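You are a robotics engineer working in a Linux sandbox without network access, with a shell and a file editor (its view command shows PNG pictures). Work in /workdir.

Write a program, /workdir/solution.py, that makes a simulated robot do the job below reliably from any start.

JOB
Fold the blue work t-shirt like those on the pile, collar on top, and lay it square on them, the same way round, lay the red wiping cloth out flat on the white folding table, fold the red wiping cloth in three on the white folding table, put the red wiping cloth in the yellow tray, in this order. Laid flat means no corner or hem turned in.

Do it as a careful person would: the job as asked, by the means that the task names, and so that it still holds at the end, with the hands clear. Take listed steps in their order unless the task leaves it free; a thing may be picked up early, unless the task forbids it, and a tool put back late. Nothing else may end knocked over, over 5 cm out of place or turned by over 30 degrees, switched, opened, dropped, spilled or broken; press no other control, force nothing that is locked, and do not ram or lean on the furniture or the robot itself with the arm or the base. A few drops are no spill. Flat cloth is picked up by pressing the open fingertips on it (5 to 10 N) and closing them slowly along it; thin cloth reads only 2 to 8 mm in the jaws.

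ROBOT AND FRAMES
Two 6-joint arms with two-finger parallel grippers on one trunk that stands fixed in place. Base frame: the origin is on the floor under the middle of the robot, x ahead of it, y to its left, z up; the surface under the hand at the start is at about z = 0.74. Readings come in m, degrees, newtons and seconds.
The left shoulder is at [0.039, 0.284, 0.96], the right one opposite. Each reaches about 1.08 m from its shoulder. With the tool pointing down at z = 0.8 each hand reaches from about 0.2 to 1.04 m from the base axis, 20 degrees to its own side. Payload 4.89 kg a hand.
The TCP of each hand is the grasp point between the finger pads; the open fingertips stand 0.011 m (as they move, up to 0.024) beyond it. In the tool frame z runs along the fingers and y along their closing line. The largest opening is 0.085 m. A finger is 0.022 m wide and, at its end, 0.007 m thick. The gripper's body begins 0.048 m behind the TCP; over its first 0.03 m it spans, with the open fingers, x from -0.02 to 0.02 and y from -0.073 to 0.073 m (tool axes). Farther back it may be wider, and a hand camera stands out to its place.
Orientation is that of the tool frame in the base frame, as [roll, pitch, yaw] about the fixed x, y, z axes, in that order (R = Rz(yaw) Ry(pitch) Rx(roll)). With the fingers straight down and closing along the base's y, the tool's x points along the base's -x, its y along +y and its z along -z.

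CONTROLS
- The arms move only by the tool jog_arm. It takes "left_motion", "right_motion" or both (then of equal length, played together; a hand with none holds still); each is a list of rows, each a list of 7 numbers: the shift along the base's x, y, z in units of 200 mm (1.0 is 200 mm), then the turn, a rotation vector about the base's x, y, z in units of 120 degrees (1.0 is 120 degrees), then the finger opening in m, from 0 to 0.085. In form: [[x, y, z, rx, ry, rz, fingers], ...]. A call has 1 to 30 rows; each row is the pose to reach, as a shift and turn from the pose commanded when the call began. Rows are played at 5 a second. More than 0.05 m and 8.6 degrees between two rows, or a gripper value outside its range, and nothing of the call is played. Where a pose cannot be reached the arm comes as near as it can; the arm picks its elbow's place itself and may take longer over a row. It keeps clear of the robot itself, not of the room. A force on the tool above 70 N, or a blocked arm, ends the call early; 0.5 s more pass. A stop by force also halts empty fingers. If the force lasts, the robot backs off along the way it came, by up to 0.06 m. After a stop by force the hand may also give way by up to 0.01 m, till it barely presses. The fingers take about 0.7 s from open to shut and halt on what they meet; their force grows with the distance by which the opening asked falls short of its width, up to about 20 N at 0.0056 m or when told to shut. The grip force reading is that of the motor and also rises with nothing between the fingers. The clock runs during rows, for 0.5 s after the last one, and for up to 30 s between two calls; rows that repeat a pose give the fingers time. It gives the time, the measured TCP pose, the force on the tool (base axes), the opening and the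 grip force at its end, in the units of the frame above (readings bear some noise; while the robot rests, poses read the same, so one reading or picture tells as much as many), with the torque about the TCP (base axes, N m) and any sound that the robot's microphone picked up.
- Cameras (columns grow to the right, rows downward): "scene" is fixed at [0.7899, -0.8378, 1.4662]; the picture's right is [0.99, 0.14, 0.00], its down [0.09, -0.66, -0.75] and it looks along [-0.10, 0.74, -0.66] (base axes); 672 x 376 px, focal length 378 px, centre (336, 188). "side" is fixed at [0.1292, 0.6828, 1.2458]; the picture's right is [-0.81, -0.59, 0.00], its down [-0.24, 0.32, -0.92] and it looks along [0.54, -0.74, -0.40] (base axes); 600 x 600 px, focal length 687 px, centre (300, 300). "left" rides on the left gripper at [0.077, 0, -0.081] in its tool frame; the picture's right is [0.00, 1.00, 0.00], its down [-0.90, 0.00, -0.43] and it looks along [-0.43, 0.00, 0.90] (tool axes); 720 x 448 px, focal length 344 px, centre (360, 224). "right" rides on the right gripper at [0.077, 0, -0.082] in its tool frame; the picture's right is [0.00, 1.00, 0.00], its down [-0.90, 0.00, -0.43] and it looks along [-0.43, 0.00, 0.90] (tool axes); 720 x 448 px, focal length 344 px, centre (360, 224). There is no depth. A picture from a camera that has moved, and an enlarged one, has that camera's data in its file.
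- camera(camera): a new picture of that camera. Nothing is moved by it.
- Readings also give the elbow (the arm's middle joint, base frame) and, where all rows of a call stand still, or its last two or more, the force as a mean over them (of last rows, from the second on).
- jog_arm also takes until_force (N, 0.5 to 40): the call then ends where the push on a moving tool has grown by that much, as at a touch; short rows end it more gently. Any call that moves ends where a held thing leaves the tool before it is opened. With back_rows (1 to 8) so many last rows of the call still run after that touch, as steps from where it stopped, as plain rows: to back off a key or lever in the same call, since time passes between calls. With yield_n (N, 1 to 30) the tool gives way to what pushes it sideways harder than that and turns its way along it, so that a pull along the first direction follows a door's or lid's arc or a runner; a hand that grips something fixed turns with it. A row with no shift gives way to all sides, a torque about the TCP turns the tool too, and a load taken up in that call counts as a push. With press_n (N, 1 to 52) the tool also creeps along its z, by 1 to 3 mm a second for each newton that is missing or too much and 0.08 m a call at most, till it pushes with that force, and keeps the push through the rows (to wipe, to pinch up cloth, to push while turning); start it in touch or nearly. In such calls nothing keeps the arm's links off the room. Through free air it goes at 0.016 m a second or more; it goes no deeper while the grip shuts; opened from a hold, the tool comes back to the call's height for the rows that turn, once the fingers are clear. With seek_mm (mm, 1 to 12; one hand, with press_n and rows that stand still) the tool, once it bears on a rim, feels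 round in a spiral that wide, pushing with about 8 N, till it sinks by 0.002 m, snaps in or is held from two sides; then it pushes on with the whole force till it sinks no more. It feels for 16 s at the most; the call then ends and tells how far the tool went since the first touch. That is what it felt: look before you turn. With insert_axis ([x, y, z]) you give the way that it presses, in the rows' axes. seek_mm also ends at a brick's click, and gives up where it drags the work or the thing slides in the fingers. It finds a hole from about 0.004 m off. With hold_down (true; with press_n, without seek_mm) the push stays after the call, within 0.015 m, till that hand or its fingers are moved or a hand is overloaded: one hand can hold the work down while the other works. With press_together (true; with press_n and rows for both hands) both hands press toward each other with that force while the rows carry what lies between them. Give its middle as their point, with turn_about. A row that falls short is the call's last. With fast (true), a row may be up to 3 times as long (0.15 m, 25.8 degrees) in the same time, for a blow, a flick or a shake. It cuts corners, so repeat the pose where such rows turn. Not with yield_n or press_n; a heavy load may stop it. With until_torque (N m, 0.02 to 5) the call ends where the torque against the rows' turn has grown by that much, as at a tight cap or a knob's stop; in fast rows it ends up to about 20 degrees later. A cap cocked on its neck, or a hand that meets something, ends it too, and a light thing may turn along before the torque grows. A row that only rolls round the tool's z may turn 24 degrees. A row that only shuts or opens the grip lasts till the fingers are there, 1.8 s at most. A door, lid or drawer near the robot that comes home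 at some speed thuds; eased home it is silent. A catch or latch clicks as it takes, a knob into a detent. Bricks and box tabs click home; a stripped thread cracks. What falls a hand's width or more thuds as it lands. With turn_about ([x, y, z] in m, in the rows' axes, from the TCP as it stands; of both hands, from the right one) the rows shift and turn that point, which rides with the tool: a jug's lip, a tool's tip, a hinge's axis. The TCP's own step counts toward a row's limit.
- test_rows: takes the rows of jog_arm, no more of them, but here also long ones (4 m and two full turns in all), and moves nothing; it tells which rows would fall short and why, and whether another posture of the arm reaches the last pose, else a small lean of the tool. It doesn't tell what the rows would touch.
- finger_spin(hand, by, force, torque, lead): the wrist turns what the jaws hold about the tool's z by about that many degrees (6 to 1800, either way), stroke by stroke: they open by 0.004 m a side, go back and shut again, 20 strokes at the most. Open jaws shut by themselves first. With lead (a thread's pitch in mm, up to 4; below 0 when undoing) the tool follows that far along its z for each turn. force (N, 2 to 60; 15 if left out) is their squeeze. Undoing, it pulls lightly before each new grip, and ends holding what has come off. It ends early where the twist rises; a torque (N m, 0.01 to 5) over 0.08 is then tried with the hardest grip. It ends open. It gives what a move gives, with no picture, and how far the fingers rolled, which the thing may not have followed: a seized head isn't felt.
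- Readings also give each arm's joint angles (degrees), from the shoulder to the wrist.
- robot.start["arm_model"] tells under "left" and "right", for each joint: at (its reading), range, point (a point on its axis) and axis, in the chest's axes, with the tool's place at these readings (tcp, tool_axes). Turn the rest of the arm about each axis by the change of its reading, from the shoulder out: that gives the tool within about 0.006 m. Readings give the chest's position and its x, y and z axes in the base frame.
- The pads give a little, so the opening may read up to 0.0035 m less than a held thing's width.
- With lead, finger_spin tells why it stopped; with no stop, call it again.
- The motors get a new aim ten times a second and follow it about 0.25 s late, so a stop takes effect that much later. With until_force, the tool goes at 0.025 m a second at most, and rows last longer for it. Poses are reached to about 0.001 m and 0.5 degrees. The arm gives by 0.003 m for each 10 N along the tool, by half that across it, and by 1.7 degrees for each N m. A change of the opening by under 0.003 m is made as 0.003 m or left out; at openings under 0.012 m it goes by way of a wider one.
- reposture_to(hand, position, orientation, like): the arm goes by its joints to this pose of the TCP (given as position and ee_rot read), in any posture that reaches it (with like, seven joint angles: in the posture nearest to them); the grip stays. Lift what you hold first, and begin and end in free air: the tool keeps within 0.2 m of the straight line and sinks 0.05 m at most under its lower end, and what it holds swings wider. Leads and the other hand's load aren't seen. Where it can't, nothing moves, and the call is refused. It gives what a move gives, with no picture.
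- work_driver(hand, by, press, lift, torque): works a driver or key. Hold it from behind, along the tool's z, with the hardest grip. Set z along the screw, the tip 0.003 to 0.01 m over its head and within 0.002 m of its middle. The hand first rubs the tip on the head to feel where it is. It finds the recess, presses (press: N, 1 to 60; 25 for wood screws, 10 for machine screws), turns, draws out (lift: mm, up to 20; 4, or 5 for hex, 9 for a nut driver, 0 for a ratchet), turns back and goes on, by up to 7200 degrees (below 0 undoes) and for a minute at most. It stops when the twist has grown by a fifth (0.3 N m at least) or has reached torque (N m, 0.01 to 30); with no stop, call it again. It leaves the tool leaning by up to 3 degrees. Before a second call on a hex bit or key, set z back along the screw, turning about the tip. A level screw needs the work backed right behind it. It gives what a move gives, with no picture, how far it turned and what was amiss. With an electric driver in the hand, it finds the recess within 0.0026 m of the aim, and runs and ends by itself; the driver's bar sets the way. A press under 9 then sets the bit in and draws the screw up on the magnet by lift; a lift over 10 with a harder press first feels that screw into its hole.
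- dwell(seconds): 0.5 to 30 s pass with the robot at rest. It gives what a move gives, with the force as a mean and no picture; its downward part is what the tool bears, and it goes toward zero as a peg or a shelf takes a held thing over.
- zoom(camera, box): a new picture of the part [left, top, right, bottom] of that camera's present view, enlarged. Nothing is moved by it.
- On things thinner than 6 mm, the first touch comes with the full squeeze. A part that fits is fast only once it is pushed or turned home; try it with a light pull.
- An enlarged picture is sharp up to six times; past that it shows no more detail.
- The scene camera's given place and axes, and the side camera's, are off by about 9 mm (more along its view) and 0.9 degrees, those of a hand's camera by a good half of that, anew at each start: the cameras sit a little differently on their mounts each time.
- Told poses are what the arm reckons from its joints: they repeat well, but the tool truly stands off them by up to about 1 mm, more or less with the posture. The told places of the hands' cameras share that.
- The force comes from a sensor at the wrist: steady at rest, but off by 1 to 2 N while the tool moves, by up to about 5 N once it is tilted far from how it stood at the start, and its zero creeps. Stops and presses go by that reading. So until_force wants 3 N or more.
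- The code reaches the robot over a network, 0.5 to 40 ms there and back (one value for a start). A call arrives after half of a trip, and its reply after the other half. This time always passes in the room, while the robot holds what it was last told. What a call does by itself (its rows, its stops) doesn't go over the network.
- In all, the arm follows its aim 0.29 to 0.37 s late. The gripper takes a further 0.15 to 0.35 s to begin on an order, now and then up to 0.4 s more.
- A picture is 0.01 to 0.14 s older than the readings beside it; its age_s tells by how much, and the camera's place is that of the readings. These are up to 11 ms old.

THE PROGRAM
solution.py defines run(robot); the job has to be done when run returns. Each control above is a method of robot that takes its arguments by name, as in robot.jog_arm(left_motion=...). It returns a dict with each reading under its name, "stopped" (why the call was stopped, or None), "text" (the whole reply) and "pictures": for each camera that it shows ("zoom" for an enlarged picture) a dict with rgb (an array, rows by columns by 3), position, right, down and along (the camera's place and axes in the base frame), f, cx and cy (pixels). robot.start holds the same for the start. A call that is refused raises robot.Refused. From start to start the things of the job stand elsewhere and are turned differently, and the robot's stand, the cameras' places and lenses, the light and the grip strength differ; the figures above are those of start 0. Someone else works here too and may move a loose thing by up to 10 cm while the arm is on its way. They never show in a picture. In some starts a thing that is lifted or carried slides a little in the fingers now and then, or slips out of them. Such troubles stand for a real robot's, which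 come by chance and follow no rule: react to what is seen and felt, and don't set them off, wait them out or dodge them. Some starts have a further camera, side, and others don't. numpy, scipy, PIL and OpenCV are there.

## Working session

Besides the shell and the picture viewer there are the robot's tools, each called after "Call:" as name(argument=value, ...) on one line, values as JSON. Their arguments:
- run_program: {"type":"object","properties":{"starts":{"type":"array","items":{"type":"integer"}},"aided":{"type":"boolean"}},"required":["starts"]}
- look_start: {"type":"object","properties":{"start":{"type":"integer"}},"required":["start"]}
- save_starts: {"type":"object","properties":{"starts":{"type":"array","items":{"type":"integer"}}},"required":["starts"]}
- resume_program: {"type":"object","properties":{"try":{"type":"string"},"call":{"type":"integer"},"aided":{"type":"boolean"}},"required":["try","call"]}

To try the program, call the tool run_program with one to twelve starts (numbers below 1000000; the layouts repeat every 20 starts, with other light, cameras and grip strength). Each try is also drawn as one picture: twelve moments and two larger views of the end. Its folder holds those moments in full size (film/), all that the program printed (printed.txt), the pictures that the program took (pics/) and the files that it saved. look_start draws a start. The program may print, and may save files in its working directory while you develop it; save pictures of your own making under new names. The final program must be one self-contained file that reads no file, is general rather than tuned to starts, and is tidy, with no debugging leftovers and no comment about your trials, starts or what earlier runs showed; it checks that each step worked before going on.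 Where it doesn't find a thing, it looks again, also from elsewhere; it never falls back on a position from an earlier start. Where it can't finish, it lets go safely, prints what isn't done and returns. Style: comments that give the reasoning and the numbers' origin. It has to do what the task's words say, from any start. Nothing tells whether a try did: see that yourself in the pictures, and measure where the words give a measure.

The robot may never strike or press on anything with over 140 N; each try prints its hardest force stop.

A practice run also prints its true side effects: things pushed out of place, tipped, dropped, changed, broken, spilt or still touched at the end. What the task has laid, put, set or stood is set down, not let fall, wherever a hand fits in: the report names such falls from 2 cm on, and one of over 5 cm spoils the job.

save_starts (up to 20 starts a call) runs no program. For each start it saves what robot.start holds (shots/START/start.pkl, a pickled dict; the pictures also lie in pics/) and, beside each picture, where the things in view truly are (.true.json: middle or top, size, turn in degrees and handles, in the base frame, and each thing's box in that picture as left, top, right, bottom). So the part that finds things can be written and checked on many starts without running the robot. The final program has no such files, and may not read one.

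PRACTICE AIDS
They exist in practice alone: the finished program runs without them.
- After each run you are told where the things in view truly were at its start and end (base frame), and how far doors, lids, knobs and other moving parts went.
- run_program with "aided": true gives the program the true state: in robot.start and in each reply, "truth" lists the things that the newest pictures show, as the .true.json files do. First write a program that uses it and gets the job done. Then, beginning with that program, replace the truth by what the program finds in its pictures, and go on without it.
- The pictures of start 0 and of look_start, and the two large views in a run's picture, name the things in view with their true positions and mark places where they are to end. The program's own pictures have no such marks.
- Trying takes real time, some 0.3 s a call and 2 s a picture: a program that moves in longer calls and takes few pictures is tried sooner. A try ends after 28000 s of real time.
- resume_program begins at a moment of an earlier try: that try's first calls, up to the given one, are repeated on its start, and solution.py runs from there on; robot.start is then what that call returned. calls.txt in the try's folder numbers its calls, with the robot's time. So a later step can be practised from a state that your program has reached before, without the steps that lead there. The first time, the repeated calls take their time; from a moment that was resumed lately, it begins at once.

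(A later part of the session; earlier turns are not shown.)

```bash
cd /workdir/dev; cat src/b_sight.py src/c_shirt.py
```

```text
# ---------------------------------------------------------------------------- seeing

# Pictures are projected on a map of level cells that covers all that the arms can reach.
CELL = 0.002
MAP_X, MAP_Y = np.meshgrid(np.arange(0.1, 1.2, CELL), np.arange(-0.85, 0.95, CELL), indexing="ij")
MAP = np.dstack([MAP_X, MAP_Y])
CAMERA = np.array([0.077, 0.0, -0.081 - TIP])   # a hand camera's place from the fingertips, tool axes

Box = namedtuple("Box", "frame length width")   # a rectangle about its middle; length runs along u


def disc(radius):
    size = 2 * int(round(radius / CELL)) + 1
    return cv2.getStructuringElement(cv2.MORPH_ELLIPSE, (size, size))


def grown(mask, by):
    return cv2.dilate(mask.astype(np.uint8), disc(by)) > 0


def opened(mask, radius):
    """The mask without its parts that are narrower than twice the radius."""
    return cv2.morphologyEx(mask.astype(np.uint8), cv2.MORPH_OPEN, disc(radius)) > 0


def area(mask):
    return np.count_nonzero(mask) * CELL ** 2


def patches(mask, least):
    """The mask's connected parts of at least the area `least`, the largest first."""
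    labels, _ = ndimage.label(mask)
    sizes = np.bincount(labels.ravel())[1:] * CELL ** 2
    return [labels == k + 1 for k in np.argsort(-sizes) if sizes[k] >= least]


def cell_of(points):
    """Row and column on the map of points on the table."""
    cells = np.round((np.asarray(points)[..., :2] - MAP[0, 0]) / CELL).astype(int)
    return np.clip(cells[..., 0], 0, MAP.shape[0] - 1), np.clip(cells[..., 1], 0, MAP.shape[1] - 1)


class View:
    """One picture of a hand camera, sorted into colours."""

    def __init__(self, hand, picture):
        self.hand, self.picture = hand, picture
        image = cv2.GaussianBlur(picture["rgb"].astype(np.float32), (0, 0), 0.8) + 6   # 6: quiets dark grain
        light = image.mean(axis=2)
        pale = image.max(axis=2) < 1.45 * image.min(axis=2)
        # The white table is the brightest pale thing in view. Colour ratios against it don't depend
        # on exposure, cast or shade; each limit lies about halfway between the thing and the table.
        white = np.median(image[pale & (light >= np.percentile(light[pale], 75))], axis=0)
        red, green, blue = np.log(image / white).transpose(2, 0, 1)
        self.light = light / white.mean()
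        self.colour = {"blue": blue - red > 0.22,
                       "red": (red - green > 0.33) & (green - blue < 0.4 * (red - green)),
                       "yellow": (green - blue > 0.65) & (red - green < 0.35)}
        # The hand's own fingers are dark and rise from the picture's lower edge, by a third of it.
        fingers = (self.light < 0.6) & ~np.any(list(self.colour.values()), axis=0)
        fingers[:int(0.6 * len(fingers))] = False
        fingers = cv2.morphologyEx(fingers.astype(np.uint8), cv2.MORPH_OPEN, np.ones((9, 9), np.uint8))
        self.clear = cv2.dilate(fingers, np.ones((15, 15), np.uint8)) == 0

    def camera(self, error):
        """The camera's true place and axes, given the error (shift, turn) of its mount."""
        axes = np.array([self.picture[name] for name in ("right", "down", "along")])
        return self.picture["position"] + error[:3] @ axes, Rotation.from_rotvec(error[3:]).as_matrix() @ axes

    def pixels(self, points, error):
        place, axes = self.camera(error)
        seen = (points - place) @ axes.T
        centre = np.array([self.picture["cx"], self.picture["cy"]]) - 0.5
        return centre + self.picture["f"] * seen[..., :2] / np.maximum(seen[..., 2:], 1e-3)

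    def points(self, pixels, height, error):
        place, axes = self.camera(error)
        centre = np.array([self.picture["cx"], self.picture["cy"]]) - 0.5
        rays = np.c_[(pixels - centre) / self.picture["f"], np.ones(len(pixels))] @ axes
        return place + rays * (TABLE + height - place[2]) / np.minimum(rays[:, 2:], -1e-3)


class Eyes:
    """Takes pictures with the hand cameras and lays them on the map."""

    def __init__(self, arms):
        self.arms = arms
        self.error = {hand: np.zeros(6) for hand in HANDS}

    @staticmethod
    def viewpoint(xy, height, yaw, lean=-10):
        """The pose with the camera `height` over xy.

        The camera looks 25 degrees ahead of the fingers and the part of its picture that they leave
        free is centred 15 degrees back, so at a lean of -10 that part lies right below it.
        """
        turn = tool(yaw, lean)
        return Pose(at(xy, height) - turn.apply(CAMERA), turn, OPEN)

    @classmethod
    def toward(cls, hand, xy, height):
        """A viewpoint on xy from the hand's own side: above it, or as near to that as the arm easily gets."""
        way = xy - SHOULDERS[hand]
        back = max(0, np.linalg.norm(way) - 0.61)
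        return cls.viewpoint(xy - back * heading(bearing(way)), height, bearing(way),
                             np.degrees(np.arctan2(back, height)) - 17)

    def shoot(self, hand):
        reply = self.arms.robot.camera(camera=hand)
        tell(reply)  # DEV
        return View(hand, reply["pictures"][hand])

    def look(self, **poses):
        # The repeated pose lets the arm settle: a picture is older than the readings beside it.
        self.arms.move(**{hand: [pose, pose] for hand, pose in poses.items()})
        return [self.shoot(hand) for hand in poses]

    def project(self, view, images, height):
        """The images, which belong to the view, as they lie on the map at this height; 0 outside it."""
        cells = np.dstack([MAP, np.full(MAP.shape[:2], TABLE + height)])
        pixels = view.pixels(cells, self.error[view.hand]).astype(np.float32)
        return [cv2.remap(image.astype(np.float32), pixels, None, cv2.INTER_LINEAR) for image in images]

    def chart(self, views, colour, height):
        """Where most of the views that see a cell show this colour, and which cells any of them sees."""
        votes, seen = sum(np.array(self.project(view, [view.colour[colour] & view.clear, view.clear], height))
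                          for view in views)
        return (votes > seen / 2) & (seen > 0.5), seen > 0.5

    def find(self, colour, near, height, name):
        """The largest patch of a colour, seen whole by the right hand's camera, and that view.

        It looks at `near` first, then closer at a patch that is cut off, else over the rest of the table.
        """
        elsewhere = [np.array(xy) for xy in ((0.55, -0.3), (0.85, -0.35), (0.8, 0.05), (0.5, 0.1), (0.55, -0.55))]
        for _ in range(8):
            view, = self.look(right=self.toward("right", near, 0.54))
            mask, seen = self.chart([view], colour, height)
            # Leads, labels and the prints on the shirts are thinner or smaller than this.
            bodies = patches(opened(ndimage.binary_fill_holes(mask), 0.01), 0.008)
            if bodies:
                patch = next(part for part in patches(ndimage.binary_fill_holes(mask), 0) if part[bodies[0]].any())
                middle = MAP[patch].mean(axis=0)
                if seen[grown(patch, 0.006)].all() or np.linalg.norm(middle - near) < 0.03:
                    return patch, view
                near = middle
            elif elsewhere:
                near = elsewhere.pop(0)
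        raise Unfinished(name + " can't be seen")

    def calibrate(self, views, flat):
        """Finds the mounts' errors that make the views agree on the blue outlines inside `flat`."""
        fields, outlines = [], []
        for view in views:
            blue = view.colour["blue"]
            field = ndimage.distance_transform_edt(blue) - ndimage.distance_transform_edt(~blue)
            fields.append(ndimage.gaussian_filter(field - 0.5 * np.sign(field), 1))
            inner = ndimage.binary_erosion(view.clear, iterations=6)
            pixels = np.argwhere((field == 1) & inner)[::6, ::-1].astype(float)
            outlines.append(pixels[flat[cell_of(view.points(pixels, 0.002, np.zeros(6)))]])

        def sample(image, pixels):
            return ndimage.map_coordinates(image, pixels.T[::-1], order=1)

        def carried(i, j, pixels, errors):
            error = dict(zip(HANDS, errors.reshape(2, 6)))
            return views[j].pixels(views[i].points(pixels, 0.002, error[views[i].hand]), error[views[j].hand])

        def misfit(errors, pairs):
            gaps = [sample(fields[j], carried(i, j, pixels, errors)) - sample(fields[i], pixels)
                    for i, j, pixels in pairs]
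            # The mounts are said to be off by about 5 mm and 0.5 degrees.
            return np.concatenate(gaps + [errors / np.tile([0.005] * 3 + [0.009] * 3, 2)])

        errors = np.zeros(12)
        for leeway in (20, 5):   # pixels: first what the given mounts allow, then only close matches
            pairs = []
            for i, j in np.argwhere(~np.eye(len(views), dtype=bool)):
                there = carried(i, j, outlines[i], errors)
                inner = ndimage.binary_erosion(views[j].clear, iterations=leeway)
                match = (sample(inner.astype(float), there) > 0.99) & (abs(sample(fields[j], there)) < leeway)
                pairs.append((i, j, outlines[i][match]))
            errors = least_squares(misfit, errors, args=(pairs,), loss="soft_l1", f_scale=leeway / 8,
                                   x_scale=0.005, max_nfev=20).x
        self.error = dict(zip(HANDS, errors.reshape(2, 6)))


def fit_box(mask, yaw=0.0, spread=20):
    """The smallest rectangle round the mask that is turned by at most `spread` from `yaw`."""
    points = MAP[mask & ~ndimage.binary_erosion(mask)]
    boxes = []
    for angle in yaw + np.arange(-spread, spread + 0.1, 0.25):
        frame = Frame((0, 0), angle)
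        (u0, u1), (v0, v1) = (np.percentile(along, [2, 98]) for along in frame.local(points))
        boxes.append(Box(Frame(frame.place((u0 + u1) / 2, (v0 + v1) / 2), angle), u1 - u0 + CELL, v1 - v0 + CELL))
    return min(boxes, key=lambda box: box.length * box.width)


def garments(eyes, views, height):
    """The blue garments on the map with their prints filled in, and the middles of their yellow prints."""
    blue, _ = eyes.chart(views, "blue", height)
    yellow, _ = eyes.chart(views, "yellow", height)
    whole = opened(ndimage.binary_fill_holes(blue), 0.004)
    prints = [MAP[patch].mean(axis=0) for patch in patches(ndimage.binary_fill_holes(yellow & whole), 0.001)]
    return whole, prints


def mirrored(mask, frame):
    """The mask mirrored about the frame's u axis."""
    u, v = frame.local(MAP)
    return mask[cell_of(frame.origin + u[..., None] * frame.u - v[..., None] * frame.v)]


def find_flat_shirt(eyes, views):
    """The spread shirt's footprint and a frame on its middle line, with u toward the collar.

    The pile may touch the shirt, so the shirt is taken as what is symmetric about its own print.
    """
    whole, prints = garments(eyes, views, 0.002)
    depth = ndimage.distance_transform_edt(whole) * CELL
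    # A print on the pile is at most half the pile's width from its edge, the spread shirt's much more.
    prints = [middle for middle in prints if depth[cell_of(middle)] > 0.17]
    if not prints:
        return None
    middle = max(prints, key=lambda point: depth[cell_of(point)])
    points = MAP[whole][::17]

    def symmetry(frame):
        u, v = frame.local(points)
        return whole[cell_of(frame.origin + np.outer(u, frame.u) - np.outer(v, frame.v))].sum()

    frame = max((Frame(middle, yaw) for yaw in np.arange(-45, 45, 0.25)), key=symmetry)
    shirt = patches(opened(whole & grown(mirrored(whole, frame), 0.006), 0.01), 0.2)
    return (shirt[0], frame) if shirt else None


# ---------------------------------------------------------------------------- the shirt

FRINGE = 0.003      # a colour's outline falls about a pixel and half a cell inside the true edge
PILE_RIM = 0.03     # height of the pile's outline; seen from above, 1 cm of error is 2 % in size
STACK_RIM = 0.05    # and with the new shirt on it
# Both hands can serve a pile that is this far ahead and no farther left: the right arm reaches over
# its far edge, and at its near edge the left hand stays clear of its own shoulder.
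PILE_X, PILE_Y = 0.515, 0.38
RIGHT_REST = Pose(np.array([0.38, -0.28, TABLE + 0.25]), tool(), OPEN)


def survey(eyes, height):
    """Six views of the table, three from each camera, turned so that the mounts' errors show."""
    views = []
    for yaw, left, right in ((0, (0.48, 0.30), (0.48, -0.25)),
                             (80, (0.62, 0.45), (0.62, -0.08)),
                             (155, (0.74, 0.22), (0.72, -0.28))):
        views += eyes.look(left=eyes.viewpoint(left, height, -yaw, -15), right=eyes.viewpoint(right, height, yaw, -15))
    eyes.arms.move(left=eyes.viewpoint((0.6, 0.4), 0.56, -90), right=eyes.viewpoint((0.5, -0.25), 0.45, 60))
    return views


def find_pile(eyes, views, shirt=None, rim=PILE_RIM):
    """The pile's rectangle; `shirt` is a footprint to leave out."""
    whole, prints = garments(eyes, views, rim)
    if shirt is not None:
        whole &= ~shirt
    for patch in patches(opened(whole, 0.015), 0.05):
        box = fit_box(patch)
        if box.length < 0.5 and any(patch[cell_of(middle)] for middle in prints):
            return Box(box.frame, box.length + 2 * FRINGE, box.width + 2 * FRINGE)
    return None


def look_at_pile(eyes, near, shirt=None, rim=PILE_RIM):
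    for aside in (0, 0.05):
        views = eyes.look(left=eyes.viewpoint(near + [0, aside], 0.6, -90, -13))
        pile = find_pile(eyes, views, shirt, rim)
        if pile:
            note('pile', pile.frame.origin, pile.frame.yaw, pile.length, pile.width)  # DEV
            return pile
    raise Unfinished("the pile can't be seen")


class Outline:
    """A shirt that lies along the frame's u axis, measured from its footprint."""

    def __init__(self, mask, frame):
        self.mask, self.frame = mask, frame
        self.u, self.v = frame.local(MAP[mask])
        self.hem = np.percentile(self.u, 0.5) - FRINGE
        self.top = self.u.max()

    def edge(self, side, u):
        """v of the left (side 1) or right (side -1) edge at u."""
        return side * (np.max(side * self.v[abs(self.u - u) < 0.01]) + FRINGE)

    def ends(self, v):
        """u of the hem and of the shoulder on the lengthwise line at v."""
        line = self.u[abs(self.v - v) < 0.006]
        return line.min() - FRINGE, line.max() + FRINGE


def look_at_shirt(eyes, shirt, pile):
    """The shirt as it lies now; the frame's middle line runs through its print."""
    u, v = pile.frame.local(MAP)
    beside_pile = (abs(u) > pile.length / 2 + 0.015) | (abs(v) > pile.width / 2 + 0.015)
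    for aside in (0.03, -0.07, 0.13):
        middle = shirt.frame.place((shirt.hem + shirt.top) / 2, aside)
        views = eyes.look(left=eyes.viewpoint(middle, 0.56, -90, -13), right=RIGHT_REST)[:1]
        whole, prints = garments(eyes, views, 0.004)
        for mask, middle in product(patches(opened(whole & beside_pile, 0.006), 0.1), prints):
            if mask[cell_of(middle)]:
                now = Outline(mask, Frame(middle, shirt.frame.yaw))
                note('shirt', middle, 'hem', now.hem, 'top', now.top, 'edges', np.array([[now.edge(s, now.hem + k) for k in (0.03, 0.15, 0.3, 0.45, 0.55, 0.62)] for s in (-1, 1)]), say=True)  # DEV
                return now
    raise Unfinished("the t-shirt can't be seen with its print on top")


def tuck_side(arms, shirt, side, near_v, far_v, draw=0.0):
    """Folds one side under, along the line from near_v at the hem to far_v at the shoulder.

    Both ends of the line are pinched, raised inward at 45 degrees till the flap hangs free, and
    brought back the same way: the flap is laid down first and the body on it, so the print stays on
    top and the shirt never has to be turned over. Then the shirt is drawn outward by `draw`.
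    """
    frame = shirt.frame
    near = at(frame.place(shirt.ends(near_v)[0] + 0.03, near_v), 0.005)
    far = at(frame.place(shirt.ends(far_v)[1] - 0.04, far_v), 0.005)
    along, outward = np.r_[frame.u, 0], side * np.r_[frame.v, 0]

    # The hands lean apart along the line and roll apart across it, so that the arms pass each other.
    def far_turn(roll):
        return tool(frame.yaw, 30, roll)

    def near_turn(roll):
        return tool(frame.yaw, -30, roll)

    def station(far_in, far_up, far_roll, near_in, near_up, near_roll):
        a, b = far - far_in * outward + far_up * UP, near - near_in * outward + near_up * UP
        across = (a - b) - ((a - b) @ along) * along
        spare = np.sqrt((np.linalg.norm(far - near) + 0.004) ** 2 - across @ across) - (a - b) @ along
        return Pose(a + spare / 2 * along, far_turn(far_roll)), Pose(b - spare / 2 * along, near_turn(near_roll))

    left, right = touching(far, far_turn(0), 0.05), touching(near, near_turn(0), 0.05)
    arms.move(left=[left._replace(tip=far + [-0.15, 0.05, 0.3]), Pose(), left._replace(tip=left.tip + 0.03 * UP)],
              right=[right._replace(tip=near + [0, -0.08, 0.06]), right._replace(tip=right.tip + 0.02 * UP), Pose()])
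    arms.pinch(left=left, right=right)
    far[2], near[2] = arms.tip("left")[2], arms.tip("right")[2]
    # The flap is 0.23 m wide at the sleeve and 0.11 m at the hem.
    way = [station(0.02, 0.04, -10, 0.015, 0.03, 20),
           station(0.08, 0.10, -25, 0.06, 0.07, 45),
           station(0.21, 0.23, -30, 0.14, 0.15, 45),
           station(0.08, 0.10, -30, 0.07, 0.075, 45 if side < 0 else 25)]
    last_rolls = (-10, 25) if side < 0 else (-25, 0)
    way.append(station(0.02, 0.02, last_rolls[0], 0.02, 0.02, last_rolls[1]))
    # Leaning forward, the far hand reaches 1.02 m from its shoulder's axis.
    while draw > 0 and np.linalg.norm((far + (draw - 0.02) * outward)[:2] - SHOULDERS["left"]) > 1.02:
        draw -= 0.005
    if draw > 0.005:
        way.append(station(0.02 - draw, 0.02, last_rolls[0], 0.02 - draw, 0.02, last_rolls[1]))
    arms.move(step=0.04, left=[pair[0] for pair in way], right=[pair[1] for pair in way])
    far, near = arms.tip("left"), arms.tip("right")
    loose = [Pose(gap=0.035)] * 2
    arms.move(left=loose + [Pose(far + 0.02 * outward - 0.04 * along + 0.08 * UP), Pose(far + [-0.1, 0.03, 0.2])],
              right=loose + [Pose(near + 0.01 * outward + 0.035 * UP), Pose(near + [0, -0.15, 0.1])])


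def fold_side(arms, eyes, shirt, pile, side, near_v, far_v, draw):
    """Tucks one side under, again if its sleeve still sticks out. Returns the shirt as it lies then."""
    for _ in range(3):
        try:
            tuck_side(arms, shirt, side, near_v, far_v, draw)
        except Interrupted as trouble:
            note('trouble', trouble, say=True)  # DEV
            arms.let_go()
        shirt = look_at_shirt(eyes, shirt, pile)
        if (side * shirt.v).max() < side * near_v + 0.04:   # unfolded, the sleeve stands out by 0.22 m
            return shirt
    raise Unfinished("a side of the t-shirt doesn't stay folded under")


def draw_pile(arms, eyes, pile, goal, shirt):
    """Slides the pile to `goal` with the open fingertips pressed on it. Returns it and its height."""
    height = None
    for _ in range(4):
        shift = goal - pile.frame.origin
        if height and abs(shift[0]) < 0.02 and -0.015 < shift[1] < 0.03:
            break
        over = touching(at(pile.frame.origin + 0.1 * shift, (height or 0.05) + 0.012), tool(-90), OPEN)
        arms.move(left=[over._replace(tip=over.tip + 0.06 * UP), over])
        arms.move(feel=dict(until_force=5), left=Pose(over.tip - 0.05 * UP))
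        # Pressed with 12 N the pile holds to the fingertips better than to the table.
        arms.move(feel=dict(press_n=12), left=[Pose()] * 3)
        height = arms.tip("left")[2] - touching(at(goal, 0), tool(-90), OPEN).tip[2] + 0.002
        note('height', height)  # DEV
        arms.move(step=0.02, feel=dict(press_n=12), left=[Pose(arms.tip("left") + np.r_[shift, 0]), Pose()])
        arms.move(left=Pose(arms.tip("left") + 0.04 * UP))
        pile = look_at_pile(eyes, goal, grown(shirt.mask, 0.004))
    return pile, height


def lay_on_pile(arms, strip, pile, height):
    """Lifts the strip by its middle, so that it hangs doubled, and lays it on the pile toward the robot."""
    frame = strip.frame
    fold = strip.top - pile.length - 0.002
    middle = (strip.edge(1, fold) + strip.edge(-1, fold)) / 2
    spread = (strip.edge(1, fold) - strip.edge(-1, fold)) / 2 - 0.071
    grips = {"left": touching(at(frame.place(fold, middle + spread), 0.009), tool(frame.yaw - 90, 15), 0.06),
             "right": touching(at(frame.place(fold, middle - spread), 0.009), tool(frame.yaw + 90, 30), 0.06)}
    arms.move(**{hand: [pose._replace(tip=pose.tip + 0.12 * UP), pose._replace(tip=pose.tip + 0.03 * UP)]
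                 for hand, pose in grips.items()})
    arms.pinch(**grips)
    sides = {hand: frame.local(arms.tip(hand)[:2])[1] - middle for hand in HANDS}

    def station(base, u, v, up, roll):
        # The right hand points forward as it rises: only so does its arm reach that far.
        return (Pose(at(base.place(u, v + sides["left"] + 0.002), up), tool(base.yaw - 90, 15)),
                Pose(at(base.place(u, v + sides["right"] - 0.002), up), tool(base.yaw + 90, 30 + roll / 6, -roll)))

    far = pile.length / 2 + 0.012
    ahead = min(0.2, 0.76 - frame.place(fold, 0)[0])
    way = [station(frame, fold + 0.01, middle, 0.04, 0),
           station(frame, fold + ahead, middle, 0.37, 45),
           station(frame, fold + ahead, middle, height + pile.length + 0.02, 55),
           station(pile.frame, far, 0, height + pile.length + 0.02, 68)]
    arms.move(step=0.04, left=[pair[0] for pair in way], right=[pair[1] for pair in way])
    arms.robot.camera(camera='side') if 'side' in arms.robot.start['pictures'] else 0  # DEV
    way = [station(pile.frame, far, 0, height + pile.length - 0.005, 68),
           station(pile.frame, far - 0.04, 0, height + pile.length - 0.055, 60),
           station(pile.frame, far - 0.2, 0, height + pile.length - 0.2, 27),
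           station(pile.frame, -pile.length / 2 + 0.022, 0, height + 0.022, 0)]
    arms.move(step=0.04, left=[pair[0] for pair in way], right=[pair[1] for pair in way])
    back = np.r_[-0.015 * pile.frame.u, 0.08]
    arms.move(**{hand: [Pose(gap=0.035)] * 2 + [Pose(arms.tip(hand) + 0.005 * UP), Pose(arms.tip(hand) + back)]
                 for hand in HANDS})
    arms.move(right=RIGHT_REST, left=Pose(arms.tip("left") + [0.1, 0, 0.1]))


def shows_pleat(eyes, pile):
    """Whether the left camera, over the pile, sees a shadow line down the chest between collar and print."""
    view = eyes.shoot("left")
    u, v = np.meshgrid(np.arange(0.03, 0.08, 0.002), np.arange(-0.095, 0.095, 0.001), indexing="ij")
    steps = []
    for slant in (-0.3, -0.15, 0, 0.15, 0.3):
        band = pile.frame.place(u[..., None], (v + slant * (u - u.mean()))[..., None])
        pixels = view.pixels(np.dstack([band, np.full(u.shape, TABLE + STACK_RIM)]), eyes.error["left"])
        shade = np.log(np.median(ndimage.map_coordinates(view.light, pixels.T[::-1], order=1), axis=1))
        steps.append(abs(shade[8:] - shade[:-8]).max())
    note('pleat', max(steps), say=True)  # DEV
    # Within 8 mm the knit's own stripes change the light by about 10 %, a pleat by up to a half.
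    return max(steps) > 0.15


def smooth_chest(arms, pile, height):
    """Lays both hands' fingertips on the top shirt's chest and draws them apart.

    The stroke is short: once the cloth between them is taut, it would drag the collar askew.
    """
    turns = {"left": tool(pile.frame.yaw - 90, 15), "right": tool(pile.frame.yaw + 90, 45)}   # 45: to reach
    over = [{hand: touching(at(pile.frame.place(0.09, side * 0.085), height + up), turns[hand], OPEN)
             for hand, side in SIDES.items()} for up in (0.12, 0.03, 0.013)]
    arms.follow(*over[:2])
    arms.follow(over[2], step=0.02)
    arms.move(feel=LIGHTLY, left=SETTLE, right=SETTLE)
    arms.move(step=0.005, feel=LIGHTLY,
              **{hand: Pose(arms.tip(hand) + np.r_[side * 0.012 * pile.frame.v, 0]) for hand, side in SIDES.items()})
    arms.lift_off(*HANDS)
    arms.move(right=RIGHT_REST)


def look_and_smooth(arms, eyes, pile, height):
    """Strokes out a pleat that the collar half fell in as it hung. Returns the outline of the stack."""
    for strokes_left in range(4, -1, -1):
        stack = look_at_pile(eyes, pile.frame.origin, rim=STACK_RIM)
        if not (strokes_left and shows_pleat(eyes, pile)):
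            break
        try:
            smooth_chest(arms, pile, height)
        except Interrupted as trouble:
            note('trouble', trouble, say=True)  # DEV
            arms.let_go()
            arms.move(right=RIGHT_REST)
    return stack


def sticks_out(stack, pile):
    """How far the outline of the `stack` stands out over that of the `pile` it was before."""
    u, v = pile.frame.local(stack.frame.origin)
    return max(abs(u) + (stack.length - pile.length) / 2, abs(v) + (stack.width - pile.width) / 2)


def push_pile(arms, pile, yaw, distance):
    """Pushes the pile along the heading `yaw` with the open fingertips against its foot."""
    ahead = heading(yaw)
    reach = abs(ahead @ pile.frame.u) * pile.length / 2 + abs(ahead @ pile.frame.v) * pile.width / 2
    # Leaning 15 degrees, the fingers touch only the bottom shirt, and the camera stands over the pile.
    turn = tool(yaw % 360 - 180, -15)
    start = touching(at(pile.frame.origin - (reach + 0.045) * ahead, 0.005), turn, OPEN)
    end = start.tip + np.r_[(distance + 0.045 - 0.011) * ahead, 0]   # 0.011: half a finger's width
    arms.move(left=[start._replace(tip=start.tip + 0.12 * UP), start])
    arms.move(step=0.02, left=Pose(end))
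    arms.move(left=[Pose(end - np.r_[0.025 * ahead, 0]), Pose(end + np.r_[-0.04 * ahead, 0.12])])


def return_pile(arms, eyes, pile, stack, home):
    """Pushes the pile back to the frame `home`; `stack` is its outline with the new shirt on it."""
    for _ in range(3):
        start = pile.frame.origin
        for yaw in (home.yaw + 180, home.yaw + 90):
            distance = (home.origin - pile.frame.origin) @ heading(yaw)
            if distance > 0.015:
                push_pile(arms, pile, yaw, distance)
                pile = pile._replace(frame=Frame(pile.frame.origin + distance * heading(yaw), home.yaw))
        before, stack = stack, look_at_pile(eyes, pile.frame.origin, rim=STACK_RIM)
        pile = pile._replace(frame=Frame(start + stack.frame.origin - before.frame.origin, home.yaw))
        note('home', home.origin, home.yaw, 'now', pile.frame.origin, pile.frame.yaw, say=True)  # DEV
        if np.linalg.norm(pile.frame.origin - home.origin) < 0.025:
            return
    print("The pile isn't quite back in its place.")


def find_shirt_and_pile(eyes):
    """Surveys the table and finds the cameras' errors on the spread shirt. Returns it, the pile and the views."""
    for height in (0.56, 0.52):
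        views = survey(eyes, height)
        found = find_flat_shirt(eyes, views)
        if found:
            others = opened(garments(eyes, views, 0.002)[0] & ~grown(found[0], 0.01), 0.02)
            eyes.calibrate(views, grown(found[0], 0.03) & ~grown(others, 0.04))
            found = find_flat_shirt(eyes, views)
        pile = found and find_pile(eyes, views, found[0])
        if pile:
            return Outline(*found), look_at_pile(eyes, pile.frame.origin, grown(found[0], 0.004)), views
    raise Unfinished("the spread t-shirt and its pile can't be seen")


def fold_shirt(arms, eyes, shirt, pile):
    """Folds the shirt to the pile's size and lays it on the pile. Tells whether it lies square there."""
    note('shirt', shirt.frame.origin, shirt.frame.yaw, shirt.hem, shirt.top, 'pile', pile.frame.origin, pile.frame.yaw, pile.length, pile.width, say=True)  # DEV
    half = pile.width / 2 - 0.001
    # The first fold also draws the shirt to the right, so that the pile finds room within both hands' reach.
    draw = np.clip(shirt.frame.origin[1] + 2 * half + 0.05 - PILE_Y, 0.03, 0.12)
    # The few mm on the pinch lines make up for how far each end of a fold rolls as it is set down.
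    shirt = fold_side(arms, eyes, shirt, pile, -1, -half + 0.005, -half + 0.0095, draw)
    shirt = fold_side(arms, eyes, shirt, pile, 1, half, half - 0.005, 0.02)
    pile = look_at_pile(eyes, pile.frame.origin, grown(shirt.mask, 0.004))
    home = pile.frame
    for tries_left in (2, 1, 0):
        beside = MAP[shirt.mask & (abs(MAP_X - PILE_X) < pile.length / 2), 1].max() + half + 0.02
        pile, height = draw_pile(arms, eyes, pile, np.array([max(PILE_X, home.origin[0]), beside]), shirt)
        try:
            lay_on_pile(arms, shirt, pile, height)
            break
        except Interrupted as trouble:
            note('trouble', trouble, say=True)  # DEV
            arms.let_go()
            length, shirt = shirt.top - shirt.hem, look_at_shirt(eyes, shirt, pile)
            if not tries_left or shirt.top - shirt.hem < length - 0.03:
                raise Unfinished("the t-shirt doesn't stay in the fingers") from None
    note('before', pile.frame.origin, pile.frame.yaw, pile.length, pile.width, say=True)  # DEV
    stack = look_and_smooth(arms, eyes, pile, height)
    note('after', stack.frame.origin, stack.frame.yaw, stack.length, stack.width, say=True)  # DEV
    eyes.look(right=Pose(at(pile.frame.origin + [-0.02, -0.33], 0.11), tool(90, 45), OPEN)) if P.get('side') else 0  # DEV
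    arms.move(right=RIGHT_REST) if P.get('side') else 0  # DEV
    if P.get('stop'): return  # DEV
    square = sticks_out(stack, pile) < 0.025
    note('square', sticks_out(stack, pile), say=True)  # DEV
    return_pile(arms, eyes, pile, stack, home)
    return square
```

```bash
cd /workdir/dev; cat src/d_cloth.py
```

```text
# ---------------------------------------------------------------------------- the wiping cloth

# A pointed place on an outline, `run` along it: `inward` halves its angle, `doubt` is 0 for a clean right angle.
Corner = namedtuple("Corner", "point run inward doubt")
# `blocked` marks the cells near the tray and the pile.
Cloth = namedtuple("Cloth", "mask box girth corners blocked")
NIP = 0.06          # the opening from which a corner is pinched
INSET = 0.04        # a grip this far along the hem leaves the corner's tip free, so it isn't creased
FULL_AREA = 0.0765  # the outline of the cloth, 0.295 by 0.26 m, when it is spread out
TRAY_RIM, TRAY_FLOOR = 0.03, 0.004   # heights of a shallow plastic tray


def outline_of(eyes, view, colour, height):
    """The outline of the picture's largest patch of this colour, as points 1 mm apart on the table."""
    contours, _ = cv2.findContours(view.colour[colour].astype(np.uint8), cv2.RETR_EXTERNAL, cv2.CHAIN_APPROX_NONE)
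    if not contours:
        return None
    pixels = ndimage.gaussian_filter1d(max(contours, key=cv2.contourArea)[:, 0].astype(float), 1, axis=0, mode="wrap")
    points = view.points(np.r_[pixels, pixels[:1]], height, eyes.error[view.hand])[:, :2]
    run = np.r_[0, np.cumsum(np.linalg.norm(np.diff(points, axis=0), axis=1))]
    return np.column_stack([np.interp(np.arange(0, run[-1], 0.001), run, column) for column in points.T])


def corners_of(outline):
    """The outline's pointed places, those most like a corner of the cloth first.

    A corner has two straight sides at a right angle; where a fold sticks out, it is rounded.
    The sides are tried close to the point and, for a corner whose very tip is turned in, farther off.
    """
    corners = []
    for near, far in ((4, 26), (22, 60)):   # mm along the outline
        reach = (near + far) // 2
        sharp = (bearing((np.roll(outline, reach, axis=0) - outline).T)
                 - bearing((np.roll(outline, -reach, axis=0) - outline).T)) % 360
        for k in np.flatnonzero((sharp == ndimage.minimum_filter1d(sharp, 31, mode="wrap")) & (sharp < 135)):
            middles, directions, bend = [], [], 0
            for way in (1, -1):
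                side = outline[(k + way * np.arange(near, far)) % len(outline)]
                middles.append(side.mean(axis=0))
                _, spread, axes = np.linalg.svd(side - middles[-1])
                directions.append(axes[0] * np.sign(axes[0] @ (side[-1] - side[0])))
                bend += spread[1] / np.sqrt(len(side))
            angle = (bearing(directions[1]) - bearing(directions[0])) % 360
            apex = middles[0] + directions[0] * np.linalg.lstsq(np.transpose(directions), middles[1] - middles[0])[0][0]
            missing = np.linalg.norm(apex - outline[k])
            # Straight sides stray by about 0.3 mm in the picture, those of a fold by 1 mm and more.
            doubt = bend / 0.0005 + abs(angle - 90) / 12 + max(missing - 0.003, 0) / 0.008
            corners.append(Corner(apex if missing < 0.022 else outline[k], k / 1000,
                                  heading(bearing(directions[0]) + angle / 2), doubt))
    corners.sort(key=lambda corner: corner.doubt)
    return [corner for k, corner in enumerate(corners)
            if all(np.linalg.norm(corner.point - better.point) > 0.025 for better in corners[:k])]


def hem_toward(corner, point):
    """Which hem of the corner runs toward the point, 1 left or -1 right of `inward`, and by how many degrees it misses."""
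    off = wrapped(bearing(point - corner.point) - bearing(corner.inward))
    return np.sign(off), abs(abs(off) - 45)


def best_hem(cloth, near):
    """The two corners, the left one first, that a hem most likely joins; None if there are none.

    A fold along a hem looks like a hem, so long ones are preferred, and those `near` where a true one was laid.
    """
    pairs = []
    for left, right in combinations(sorted(cloth.corners, key=lambda corner: -corner.point[1]), 2):
        (way, miss), (back, miss_back) = hem_toward(left, right.point), hem_toward(right, left.point)
        length, run = np.linalg.norm(left.point - right.point), abs(left.run - right.run)
        detour = min(run, cloth.girth - run) / length - 1
        doubt = left.doubt + right.doubt + (miss + miss_back) / 15 + detour / 0.15
        # The arms pass each other only if the hem lies more across than along the robot's view.
        usable = (left.point[1] - right.point[1] > 0.7 * length
                  and reaches("left", left.point) and reaches("right", right.point))
        if way != back and length > 0.18 and doubt < 10 and usable:
            away = np.linalg.norm((left.point + right.point) / 2 - near)
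            pairs.append((doubt + away / 0.06 - length / 0.04, (left, right), doubt))
    note('pairs', *['%.1f/%.1f' % (p[2], p[0]) for p in pairs])  # DEV
    return min(pairs, key=lambda pair: pair[0])[1] if pairs else None


def look_at_cloth(eyes, near):
    mask, view = eyes.find("red", near, 0.003, "the wiping cloth")
    box = fit_box(mask, 0, 45)
    outline = outline_of(eyes, view, "red", 0.003)
    things = eyes.chart([view], "yellow", TRAY_RIM)[0] | eyes.chart([view], "blue", PILE_RIM)[0]
    blocked = grown(opened(things, 0.01), 0.035)
    corners = [corner for corner in corners_of(outline) if not blocked[cell_of(corner.point)]]
    note('cloth', box.frame.origin, 'area %.4f' % area(mask), 'box', box.frame.yaw, box.length, box.width, 'fill', area(mask) / box.length / box.width, 'shade 0', 'corners', *['%.1f' % c.doubt for c in corners[:5]], say=True)  # DEV
    return Cloth(mask, box, len(outline) / 1000, corners, blocked)


def fill(cloth):
    """The share of its rectangle that the cloth covers."""
    return area(cloth.mask) / (cloth.box.length * cloth.box.width)


def reaches(hand, point):
    """Whether the hand, pointing down, gets to this place on the table with some room to move."""
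    return 0.3 < np.linalg.norm(point - SHOULDERS[hand]) < 0.885


def rest(hand, spot):
    """A pose beside the work at `spot`, out of the other hand's way and view."""
    return Pose(at([0.5, spot[1] + 0.34 * SIDES[hand]], 0.25), tool(-45 * SIDES[hand]), OPEN)


def abreast(frame, u, half, up, gap=None, tilt=0.0, lean=0.0):
    """Both hands on the cross line at u, `half` to either side of the axis, closing along u.

    With `gap` the open fingertips are at the height `up`. With `tilt` the hands lean toward +u,
    the fingertips trailing; with `lean` they lean apart.
    """
    swing = Rotation.from_rotvec(tilt * np.r_[frame.v, 0], degrees=True)
    poses = {hand: Pose(at(frame.place(u, side * half), up), swing * tool(frame.yaw - 90, side * lean))
             for hand, side in SIDES.items()}
    return poses if gap is None else {hand: touching(pose.tip, pose.turn, gap) for hand, pose in poses.items()}


def corner_grip(hand, corner, hem, lean=15, inset=INSET):
    """The pose that pinches a corner across one of its hems: 1 is the hem to the left of `inward`.

    The outer finger stands just off the hem, so that only the hem's edge is gathered.
    """
    along = Frame(corner.point, bearing(corner.inward) + 45 * hem)
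    turn = tool(along.yaw, lean)
    if abs(wrist_yaw(hand, turn)) > 140:
        turn = tool(along.yaw + 180, -lean)
    return touching(at(along.place(inset, -hem * (NIP / 2 - 0.003)), 0.007), turn, NIP)


def drop_corners(arms, *hands):
    arms.move(**{hand: [Pose(gap=NIP)] * 4 + [Pose(arms.tip(hand) + 0.02 * UP), Pose(arms.tip(hand) + 0.1 * UP)]
                 for hand in hands})


def fetch(arms, cloth, spot):
    """Lifts the cloth with one hand from wherever it lies, the tray included, and lays it trailing at `spot`."""
    point = MAP.reshape(-1, 2)[np.argmax(ndimage.distance_transform_edt(cloth.mask))]
    hand, other = ("right", "left") if point[1] < spot[1] + 0.1 else HANDS
    arms.move(**{other: rest(other, spot + [0, 0.1 * SIDES[other]])})
    grip = touching(at(point, 0.03), tool(), NIP)
    arms.pinch_from_above(**{hand: grip})
    arms.move(**{hand: [Pose(grip.tip + 0.08 * UP), Pose(at((point + spot) / 2 - [0.05, 0], 0.27)),
                        Pose(at(spot - [0, 0.1], 0.25)), Pose(at(spot + [0, 0.03], 0.02))]})
    drop_corners(arms, hand)


def draw_out(arms, eyes, corner, spot, hang):
    """Draws the cloth out by one corner, so that a second one trails beside it, and takes that too.

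    With `hang` the cloth is first lifted till it hangs free, which opens what a pull leaves folded.
    Returns what lay_out needs to know of the hold.
    """
    arms.move(right=rest("right", np.minimum(spot, corner.point)))
    grip = corner_grip("left", corner, 1, 0, 0.03)
    arms.pinch_from_above(left=grip)
    goal = spot + [0, 0.14]
    if hang:
        way = [Pose(at(0.8 * corner.point + 0.2 * goal, 0.15)), Pose(at(goal - [0, 0.33], 0.3), tool(-45, 15)),
               Pose(at(goal - [0, 0.08], 0.04), tool(-45))]
    else:
        way = [Pose(grip.tip + np.r_[-0.03 * corner.inward, 0.04]), Pose(at(goal - [0, 0.02], 0.04), tool(-45))]
    # In the end the hand leans to the left, out of the other one's view.
    arms.move(left=way + [Pose(at(goal, 0.04), tool(0, 0, -25) * tool().inv() * tool(-45))])
    missed = []
    for _ in range(2):
        others = [other for other in look_at_cloth(eyes, goal - [0, 0.2]).corners
                  if np.linalg.norm(other.point - goal) > 0.12 and reaches("right", other.point)]
        if not others:
            break
        # The cloth trails as a fan. The two next corners lie on its sides, the opposite one inside it.
        fan = [bearing(goal - other.point) for other in others]
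        second = others[np.argmin([other.doubt + min(ray - min(fan), max(fan) - ray) / 3
                                   + sum(9 * (np.linalg.norm(other.point - point) < 0.03) for point in missed)
                                   for other, ray in zip(others, fan)])]
        body = hem_toward(second, goal)[0]
        try:
            arms.pinch_from_above(right=corner_grip("right", second, body, 15, 0.03))
            return body, tool(-90 if body < 0 else 0)
        except Interrupted:
            missed.append(second.point)
            drop_corners(arms, "right")
    raise Interrupted("no second corner could be taken")


def take_hem(arms, left, right):
    """Pinches the two corners of a hem. Returns what lay_out needs to know of the hold."""
    body = hem_toward(right, left.point)[0]
    inset = np.clip((np.linalg.norm(left.point - right.point) - 0.16) / 2, 0.02, INSET)   # 0.16: room for both hands
    arms.pinch_from_above(left=corner_grip("left", left, -body, inset=inset),
                          right=corner_grip("right", right, body, inset=inset))
    return body, tool(-90, 15)


def lay_out(arms, spot, body, left_turn, slack, wipe=True):
    """Lifts the cloth by the two corners held and lays it out round `spot`.

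    `body` is 1 if the cloth is to trail beyond the hands, -1 if before them. A hem that may be
    `slack` is first drawn taut.
    """
    apart = max(np.linalg.norm((arms.tip("left") - arms.tip("right"))[:2]) + 0.003, 0.14)
    turns = {"left": left_turn, "right": tool(90, 15)}

    def station(ahead, up, apart, gap=None):
        # High up and far out, the hands reach only if they point forward.
        forward = Rotation.from_euler("y", -80 * up * (body > 0), degrees=True)
        return {hand: Pose(at(spot + [body * ahead, side * apart / 2], up), forward * turns[hand], gap)
                for hand, side in SIDES.items()}

    # The cloth is about 0.3 m square: at 0.31 m it hangs clear of the table.
    arms.follow({hand: Pose(arms.tip(hand) + 0.1 * UP) for hand in HANDS}, station(0.17, 0.31, apart))
    if slack and abs(arms.reading["left_wrist_force"][1] - arms.reading["right_wrist_force"][1]) < 5:
        arms.follow(station(0.17, 0.31, 0.4), step=0.004, feel=dict(until_force=4))
        apart = arms.tip("left")[1] - arms.tip("right")[1] - 0.006   # 0.006: what the arms ran on after the stop
    note('apart', apart, 'body', body, say=True)  # DEV
    arms.follow(*[station(ahead, up, apart)
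                  for ahead, up in ((0.17, 0.3), (0.15, 0.23), (-0.13, 0.04), (-0.16, 0.035), (-0.155, 0.01))], step=0.04)
    # Barely open and just over the table, the fingers wipe the pinched ridge out over the hem.
    if wipe:
        arms.follow(*[station(ahead, up, apart, gap) for ahead, up, gap in (
            (-0.155, 0.006, 0.014), (-0.157, 0.004, 0.014), (-0.157, 0.004, 0.014), (-0.18, 0.004, 0.02),
            (-0.215, 0.003, 0.04))], step=0.01)
    drop_corners(arms, *HANDS)


def smooth_out(arms, eyes, cloth, yaw, spot):
    """Slides the cloth along a heading by fingertips on its leading edge: what is turned under behind rolls out."""
    note('smooth', say=True)  # DEV
    frame = Frame(MAP[cloth.mask].mean(axis=0), yaw)
    u, v = frame.local(MAP[cloth.mask])
    start = frame.place(min(u[abs(v - finger) < 0.005].max(initial=0) for finger in (0.04, -0.04)) - 0.02, 0)
    # A fold rolls out in twice its width.
    shifts = [length * frame.u for length in (0.12, 0.08, 0.04)]
    shift = next((shift for shift in shifts if not cloth.blocked[cell_of(MAP[cloth.mask] + shift)].any()), None)
    if shift is None:
        return cloth
    hand, other = sorted(HANDS, key=lambda hand: np.linalg.norm(start + shift - SHOULDERS[hand]))
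    turn = min((tool(frame.yaw + back) for back in (0, 180)), key=lambda turn: abs(wrist_yaw(hand, turn)))
    grip = touching(at(start, 0.006), turn, OPEN)
    arms.move(**{other: rest(other, spot), hand: [Pose()] * (hand == "left") + from_above(grip)})
    arms.move(step=0.025, **{hand: grip})
    arms.move(feel=LIGHTLY, **{hand: SETTLE})
    arms.move(step=0.02, feel=LIGHTLY, **{hand: Pose(arms.tip(hand) + np.r_[shift, 0])})
    arms.move(**{hand: [Pose(arms.tip(hand) + up * UP) for up in (0.02, 0.1)] + [rest(hand, spot)] * (hand == "left")})
    return look_at_cloth(eyes, frame.origin + shift)


def brush_corners(arms, eyes, cloth, end, spot):
    """Strokes the shut fingertips outward over the far (end 1) or near (-1) corners: tips turned up open."""
    box, strokes = cloth.box, {}
    for hand, side in SIDES.items():
        corner = box.frame.place(end * box.length / 2, side * box.width / 2)
        out = Frame(corner, box.frame.yaw + bearing((end, side)))
        if cloth.blocked[cell_of(out.place(0.04, 0))]:
            return cloth
        turn = tool((out.yaw + 90) % 180 - 90)
        # At 3 mm the tips graze one layer and catch a second one.
        strokes[hand] = [Pose(at(out.place(along, 0), up), turn, 0.0)
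                         for along, up in ((-0.07, 0.09), (-0.07, 0.03), (-0.07, 0.003), (0.04, 0.003), (0.04, 0.1))]
    note('brush', end, say=True)  # DEV
    for part, step in ((slice(2), ROW_STEP), (slice(2, 4), 0.015), (slice(4, 5), ROW_STEP)):
        arms.move(step, **{hand: stroke[part] for hand, stroke in strokes.items()})
    arms.move(left=rest("left", spot))
    return look_at_cloth(eyes, box.frame.origin)


def slide_round(arms, eyes, cloth, turn, goal):
    """Turns the spread cloth by `turn` degrees and brings it to `goal`, with both hands' fingertips laid on it."""
    middle = MAP[cloth.mask].mean(axis=0)
    note('round', turn, say=True)  # DEV

    def station(share, up):
        return abreast(Frame(middle + share * (goal - middle), (share - 0.5) * turn), 0, 0.1, up, OPEN, lean=8)

    grips = station(0, 0.006)
    arms.move(**{hand: from_above(grip) for hand, grip in grips.items()})
    arms.move(step=0.025, **grips)
    arms.move(feel=LIGHTLY, left=SETTLE, right=SETTLE)
    up = 0.006 + np.mean([arms.tip(hand)[2] - grips[hand].tip[2] for hand in HANDS])
    arms.follow(*[station(share, up) for share in np.linspace(0, 1, 16)[1:]], step=0.025, feel=LIGHTLY)
    arms.lift_off(*HANDS)
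    arms.move(left=rest("left", goal))
    return look_at_cloth(eyes, goal)


def openness(cloth):
    return area(cloth.mask) / FULL_AREA


def bad_corners(cloth, doubt=2.4):
    """The corners of the cloth's rectangle, as signs of u and v, at which no clean corner shows."""
    box = cloth.box
    clean = [corner.point for corner in cloth.corners if corner.doubt < doubt]
    return [(u, v) for u in (1, -1) for v in (1, -1) if not any(
        np.linalg.norm(point - box.frame.place(u * box.length / 2, v * box.width / 2)) < 0.015 for point in clean)]


def is_flat(cloth, strict=True):
    """Whether the cloth shows its full area, with a clean corner in all four corners of its rectangle.

    A hem turned in takes 6 % of the area and more; the camera measures it to about 2 %.
    """
    least, doubt = (0.975, 2.4) if strict else (0.96, 3.0)
    return openness(cloth) > least and fill(cloth) > 0.955 and not bad_corners(cloth, doubt)


def has_lengthwise_fold(cloth):
    """Whether the cloth has its whole length ahead but is too narrow: either end hem holds the fold then."""
    return fill(cloth) > 0.7 and cloth.box.length > 0.275 and cloth.box.width < 0.25


def touch_up(arms, eyes, cloth, spot, yaws, brush):
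    """Smooths a laid cloth along its own axes till it is flat; with `brush`, tips left over are brushed."""
    for yaw in yaws:
        if openness(cloth) < 0.65:   # still doubled: only another lay helps
            return cloth
        cloth = smooth_out(arms, eyes, cloth, cloth.box.frame.yaw + yaw, spot)
        if is_flat(cloth):
            return cloth
    for end in (1, -1):
        if brush and openness(cloth) > 0.95 and any(u == end for u, _ in bad_corners(cloth)):
            cloth = brush_corners(arms, eyes, cloth, end, spot)
    return cloth


def flatten_cloth(arms, eyes, cloth, spot):
    """Lays the cloth out again and again till it is flat. Returns it as it lies in the end."""
    trailing, shares, remedies = 0, [], cycle(("flip", "turn"))
    for number in range(16):
        if number >= P.get("rounds", 99): break  # DEV
        if is_flat(cloth, strict=number <= 8):
            break
        folded, remedy = openness(cloth) < 0.7, None
        # Two lays, one from either end, have brought nothing: folds are caught in the grips, or creased.
        if (len(shares) > 2 and shares[-1] < shares[-3] + 0.02
                or folded and len(shares) > 1 and abs(shares[-1] - shares[-2]) < 0.01):
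            remedy, shares = "hang" if folded else next(remedies), []
        elif has_lengthwise_fold(cloth) or not folded and not best_hem(cloth, spot):
            remedy = "turn"
        note('remedy', remedy) if remedy else 0  # DEV
        try:
            if remedy == "turn":   # so that the side hems are taken next
                cloth = slide_round(arms, eyes, cloth, np.copysign(90, cloth.box.frame.yaw) - cloth.box.frame.yaw, spot)
                trailing = 0
            # The hem that trailed in the last lay is the next to be taken, so that every corner gets its turn.
            pair = None if remedy == "hang" else best_hem(cloth, cloth.box.frame.origin + [0.14 * trailing, 0])
            corners = [corner for corner in cloth.corners[:3] if reaches("left", corner.point)]
            if pair or corners:
                trailing, turn = take_hem(arms, *pair) if pair else draw_out(arms, eyes, corners[0], spot, number > 0)
                # Trailing the other way, the cloth comes to lie on its other face, with the creases on top.
                flipped = bool(remedy == "flip" and pair)
                trailing *= -1 if flipped else 1
                lay_out(arms, spot, trailing, turn, slack=openness(cloth) < 0.9, wipe=not flipped)
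                arms.move(left=rest("left", spot))
                cloth = look_at_cloth(eyes, spot - [0.03 * trailing, 0])
                yaws = [90 - 90 * trailing] * (not flipped) + [90, -90]
                cloth = touch_up(arms, eyes, cloth, spot, yaws, brush=number > 0)
                shares.append(openness(cloth))
                continue
            fetch(arms, cloth, spot)
        except Interrupted as trouble:
            note('trouble', trouble, say=True)  # DEV
            arms.let_go()
            shares.append(openness(cloth))
        arms.move(left=rest("left", spot))
        cloth = look_at_cloth(eyes, spot)
    return cloth


def square_up(arms, eyes, cloth, spot):
    """Slides the flat cloth to `spot` with its long sides pointing ahead, so that it is folded across them."""
    for _ in range(3):
        box = cloth.box
        turn = -box.frame.yaw + np.copysign(90, box.frame.yaw) * (box.length < box.width)
        if abs(turn) < 5 and np.linalg.norm(box.frame.origin - spot) < 0.035:
            break
        cloth = slide_round(arms, eyes, cloth, turn, spot)
    return cloth
```

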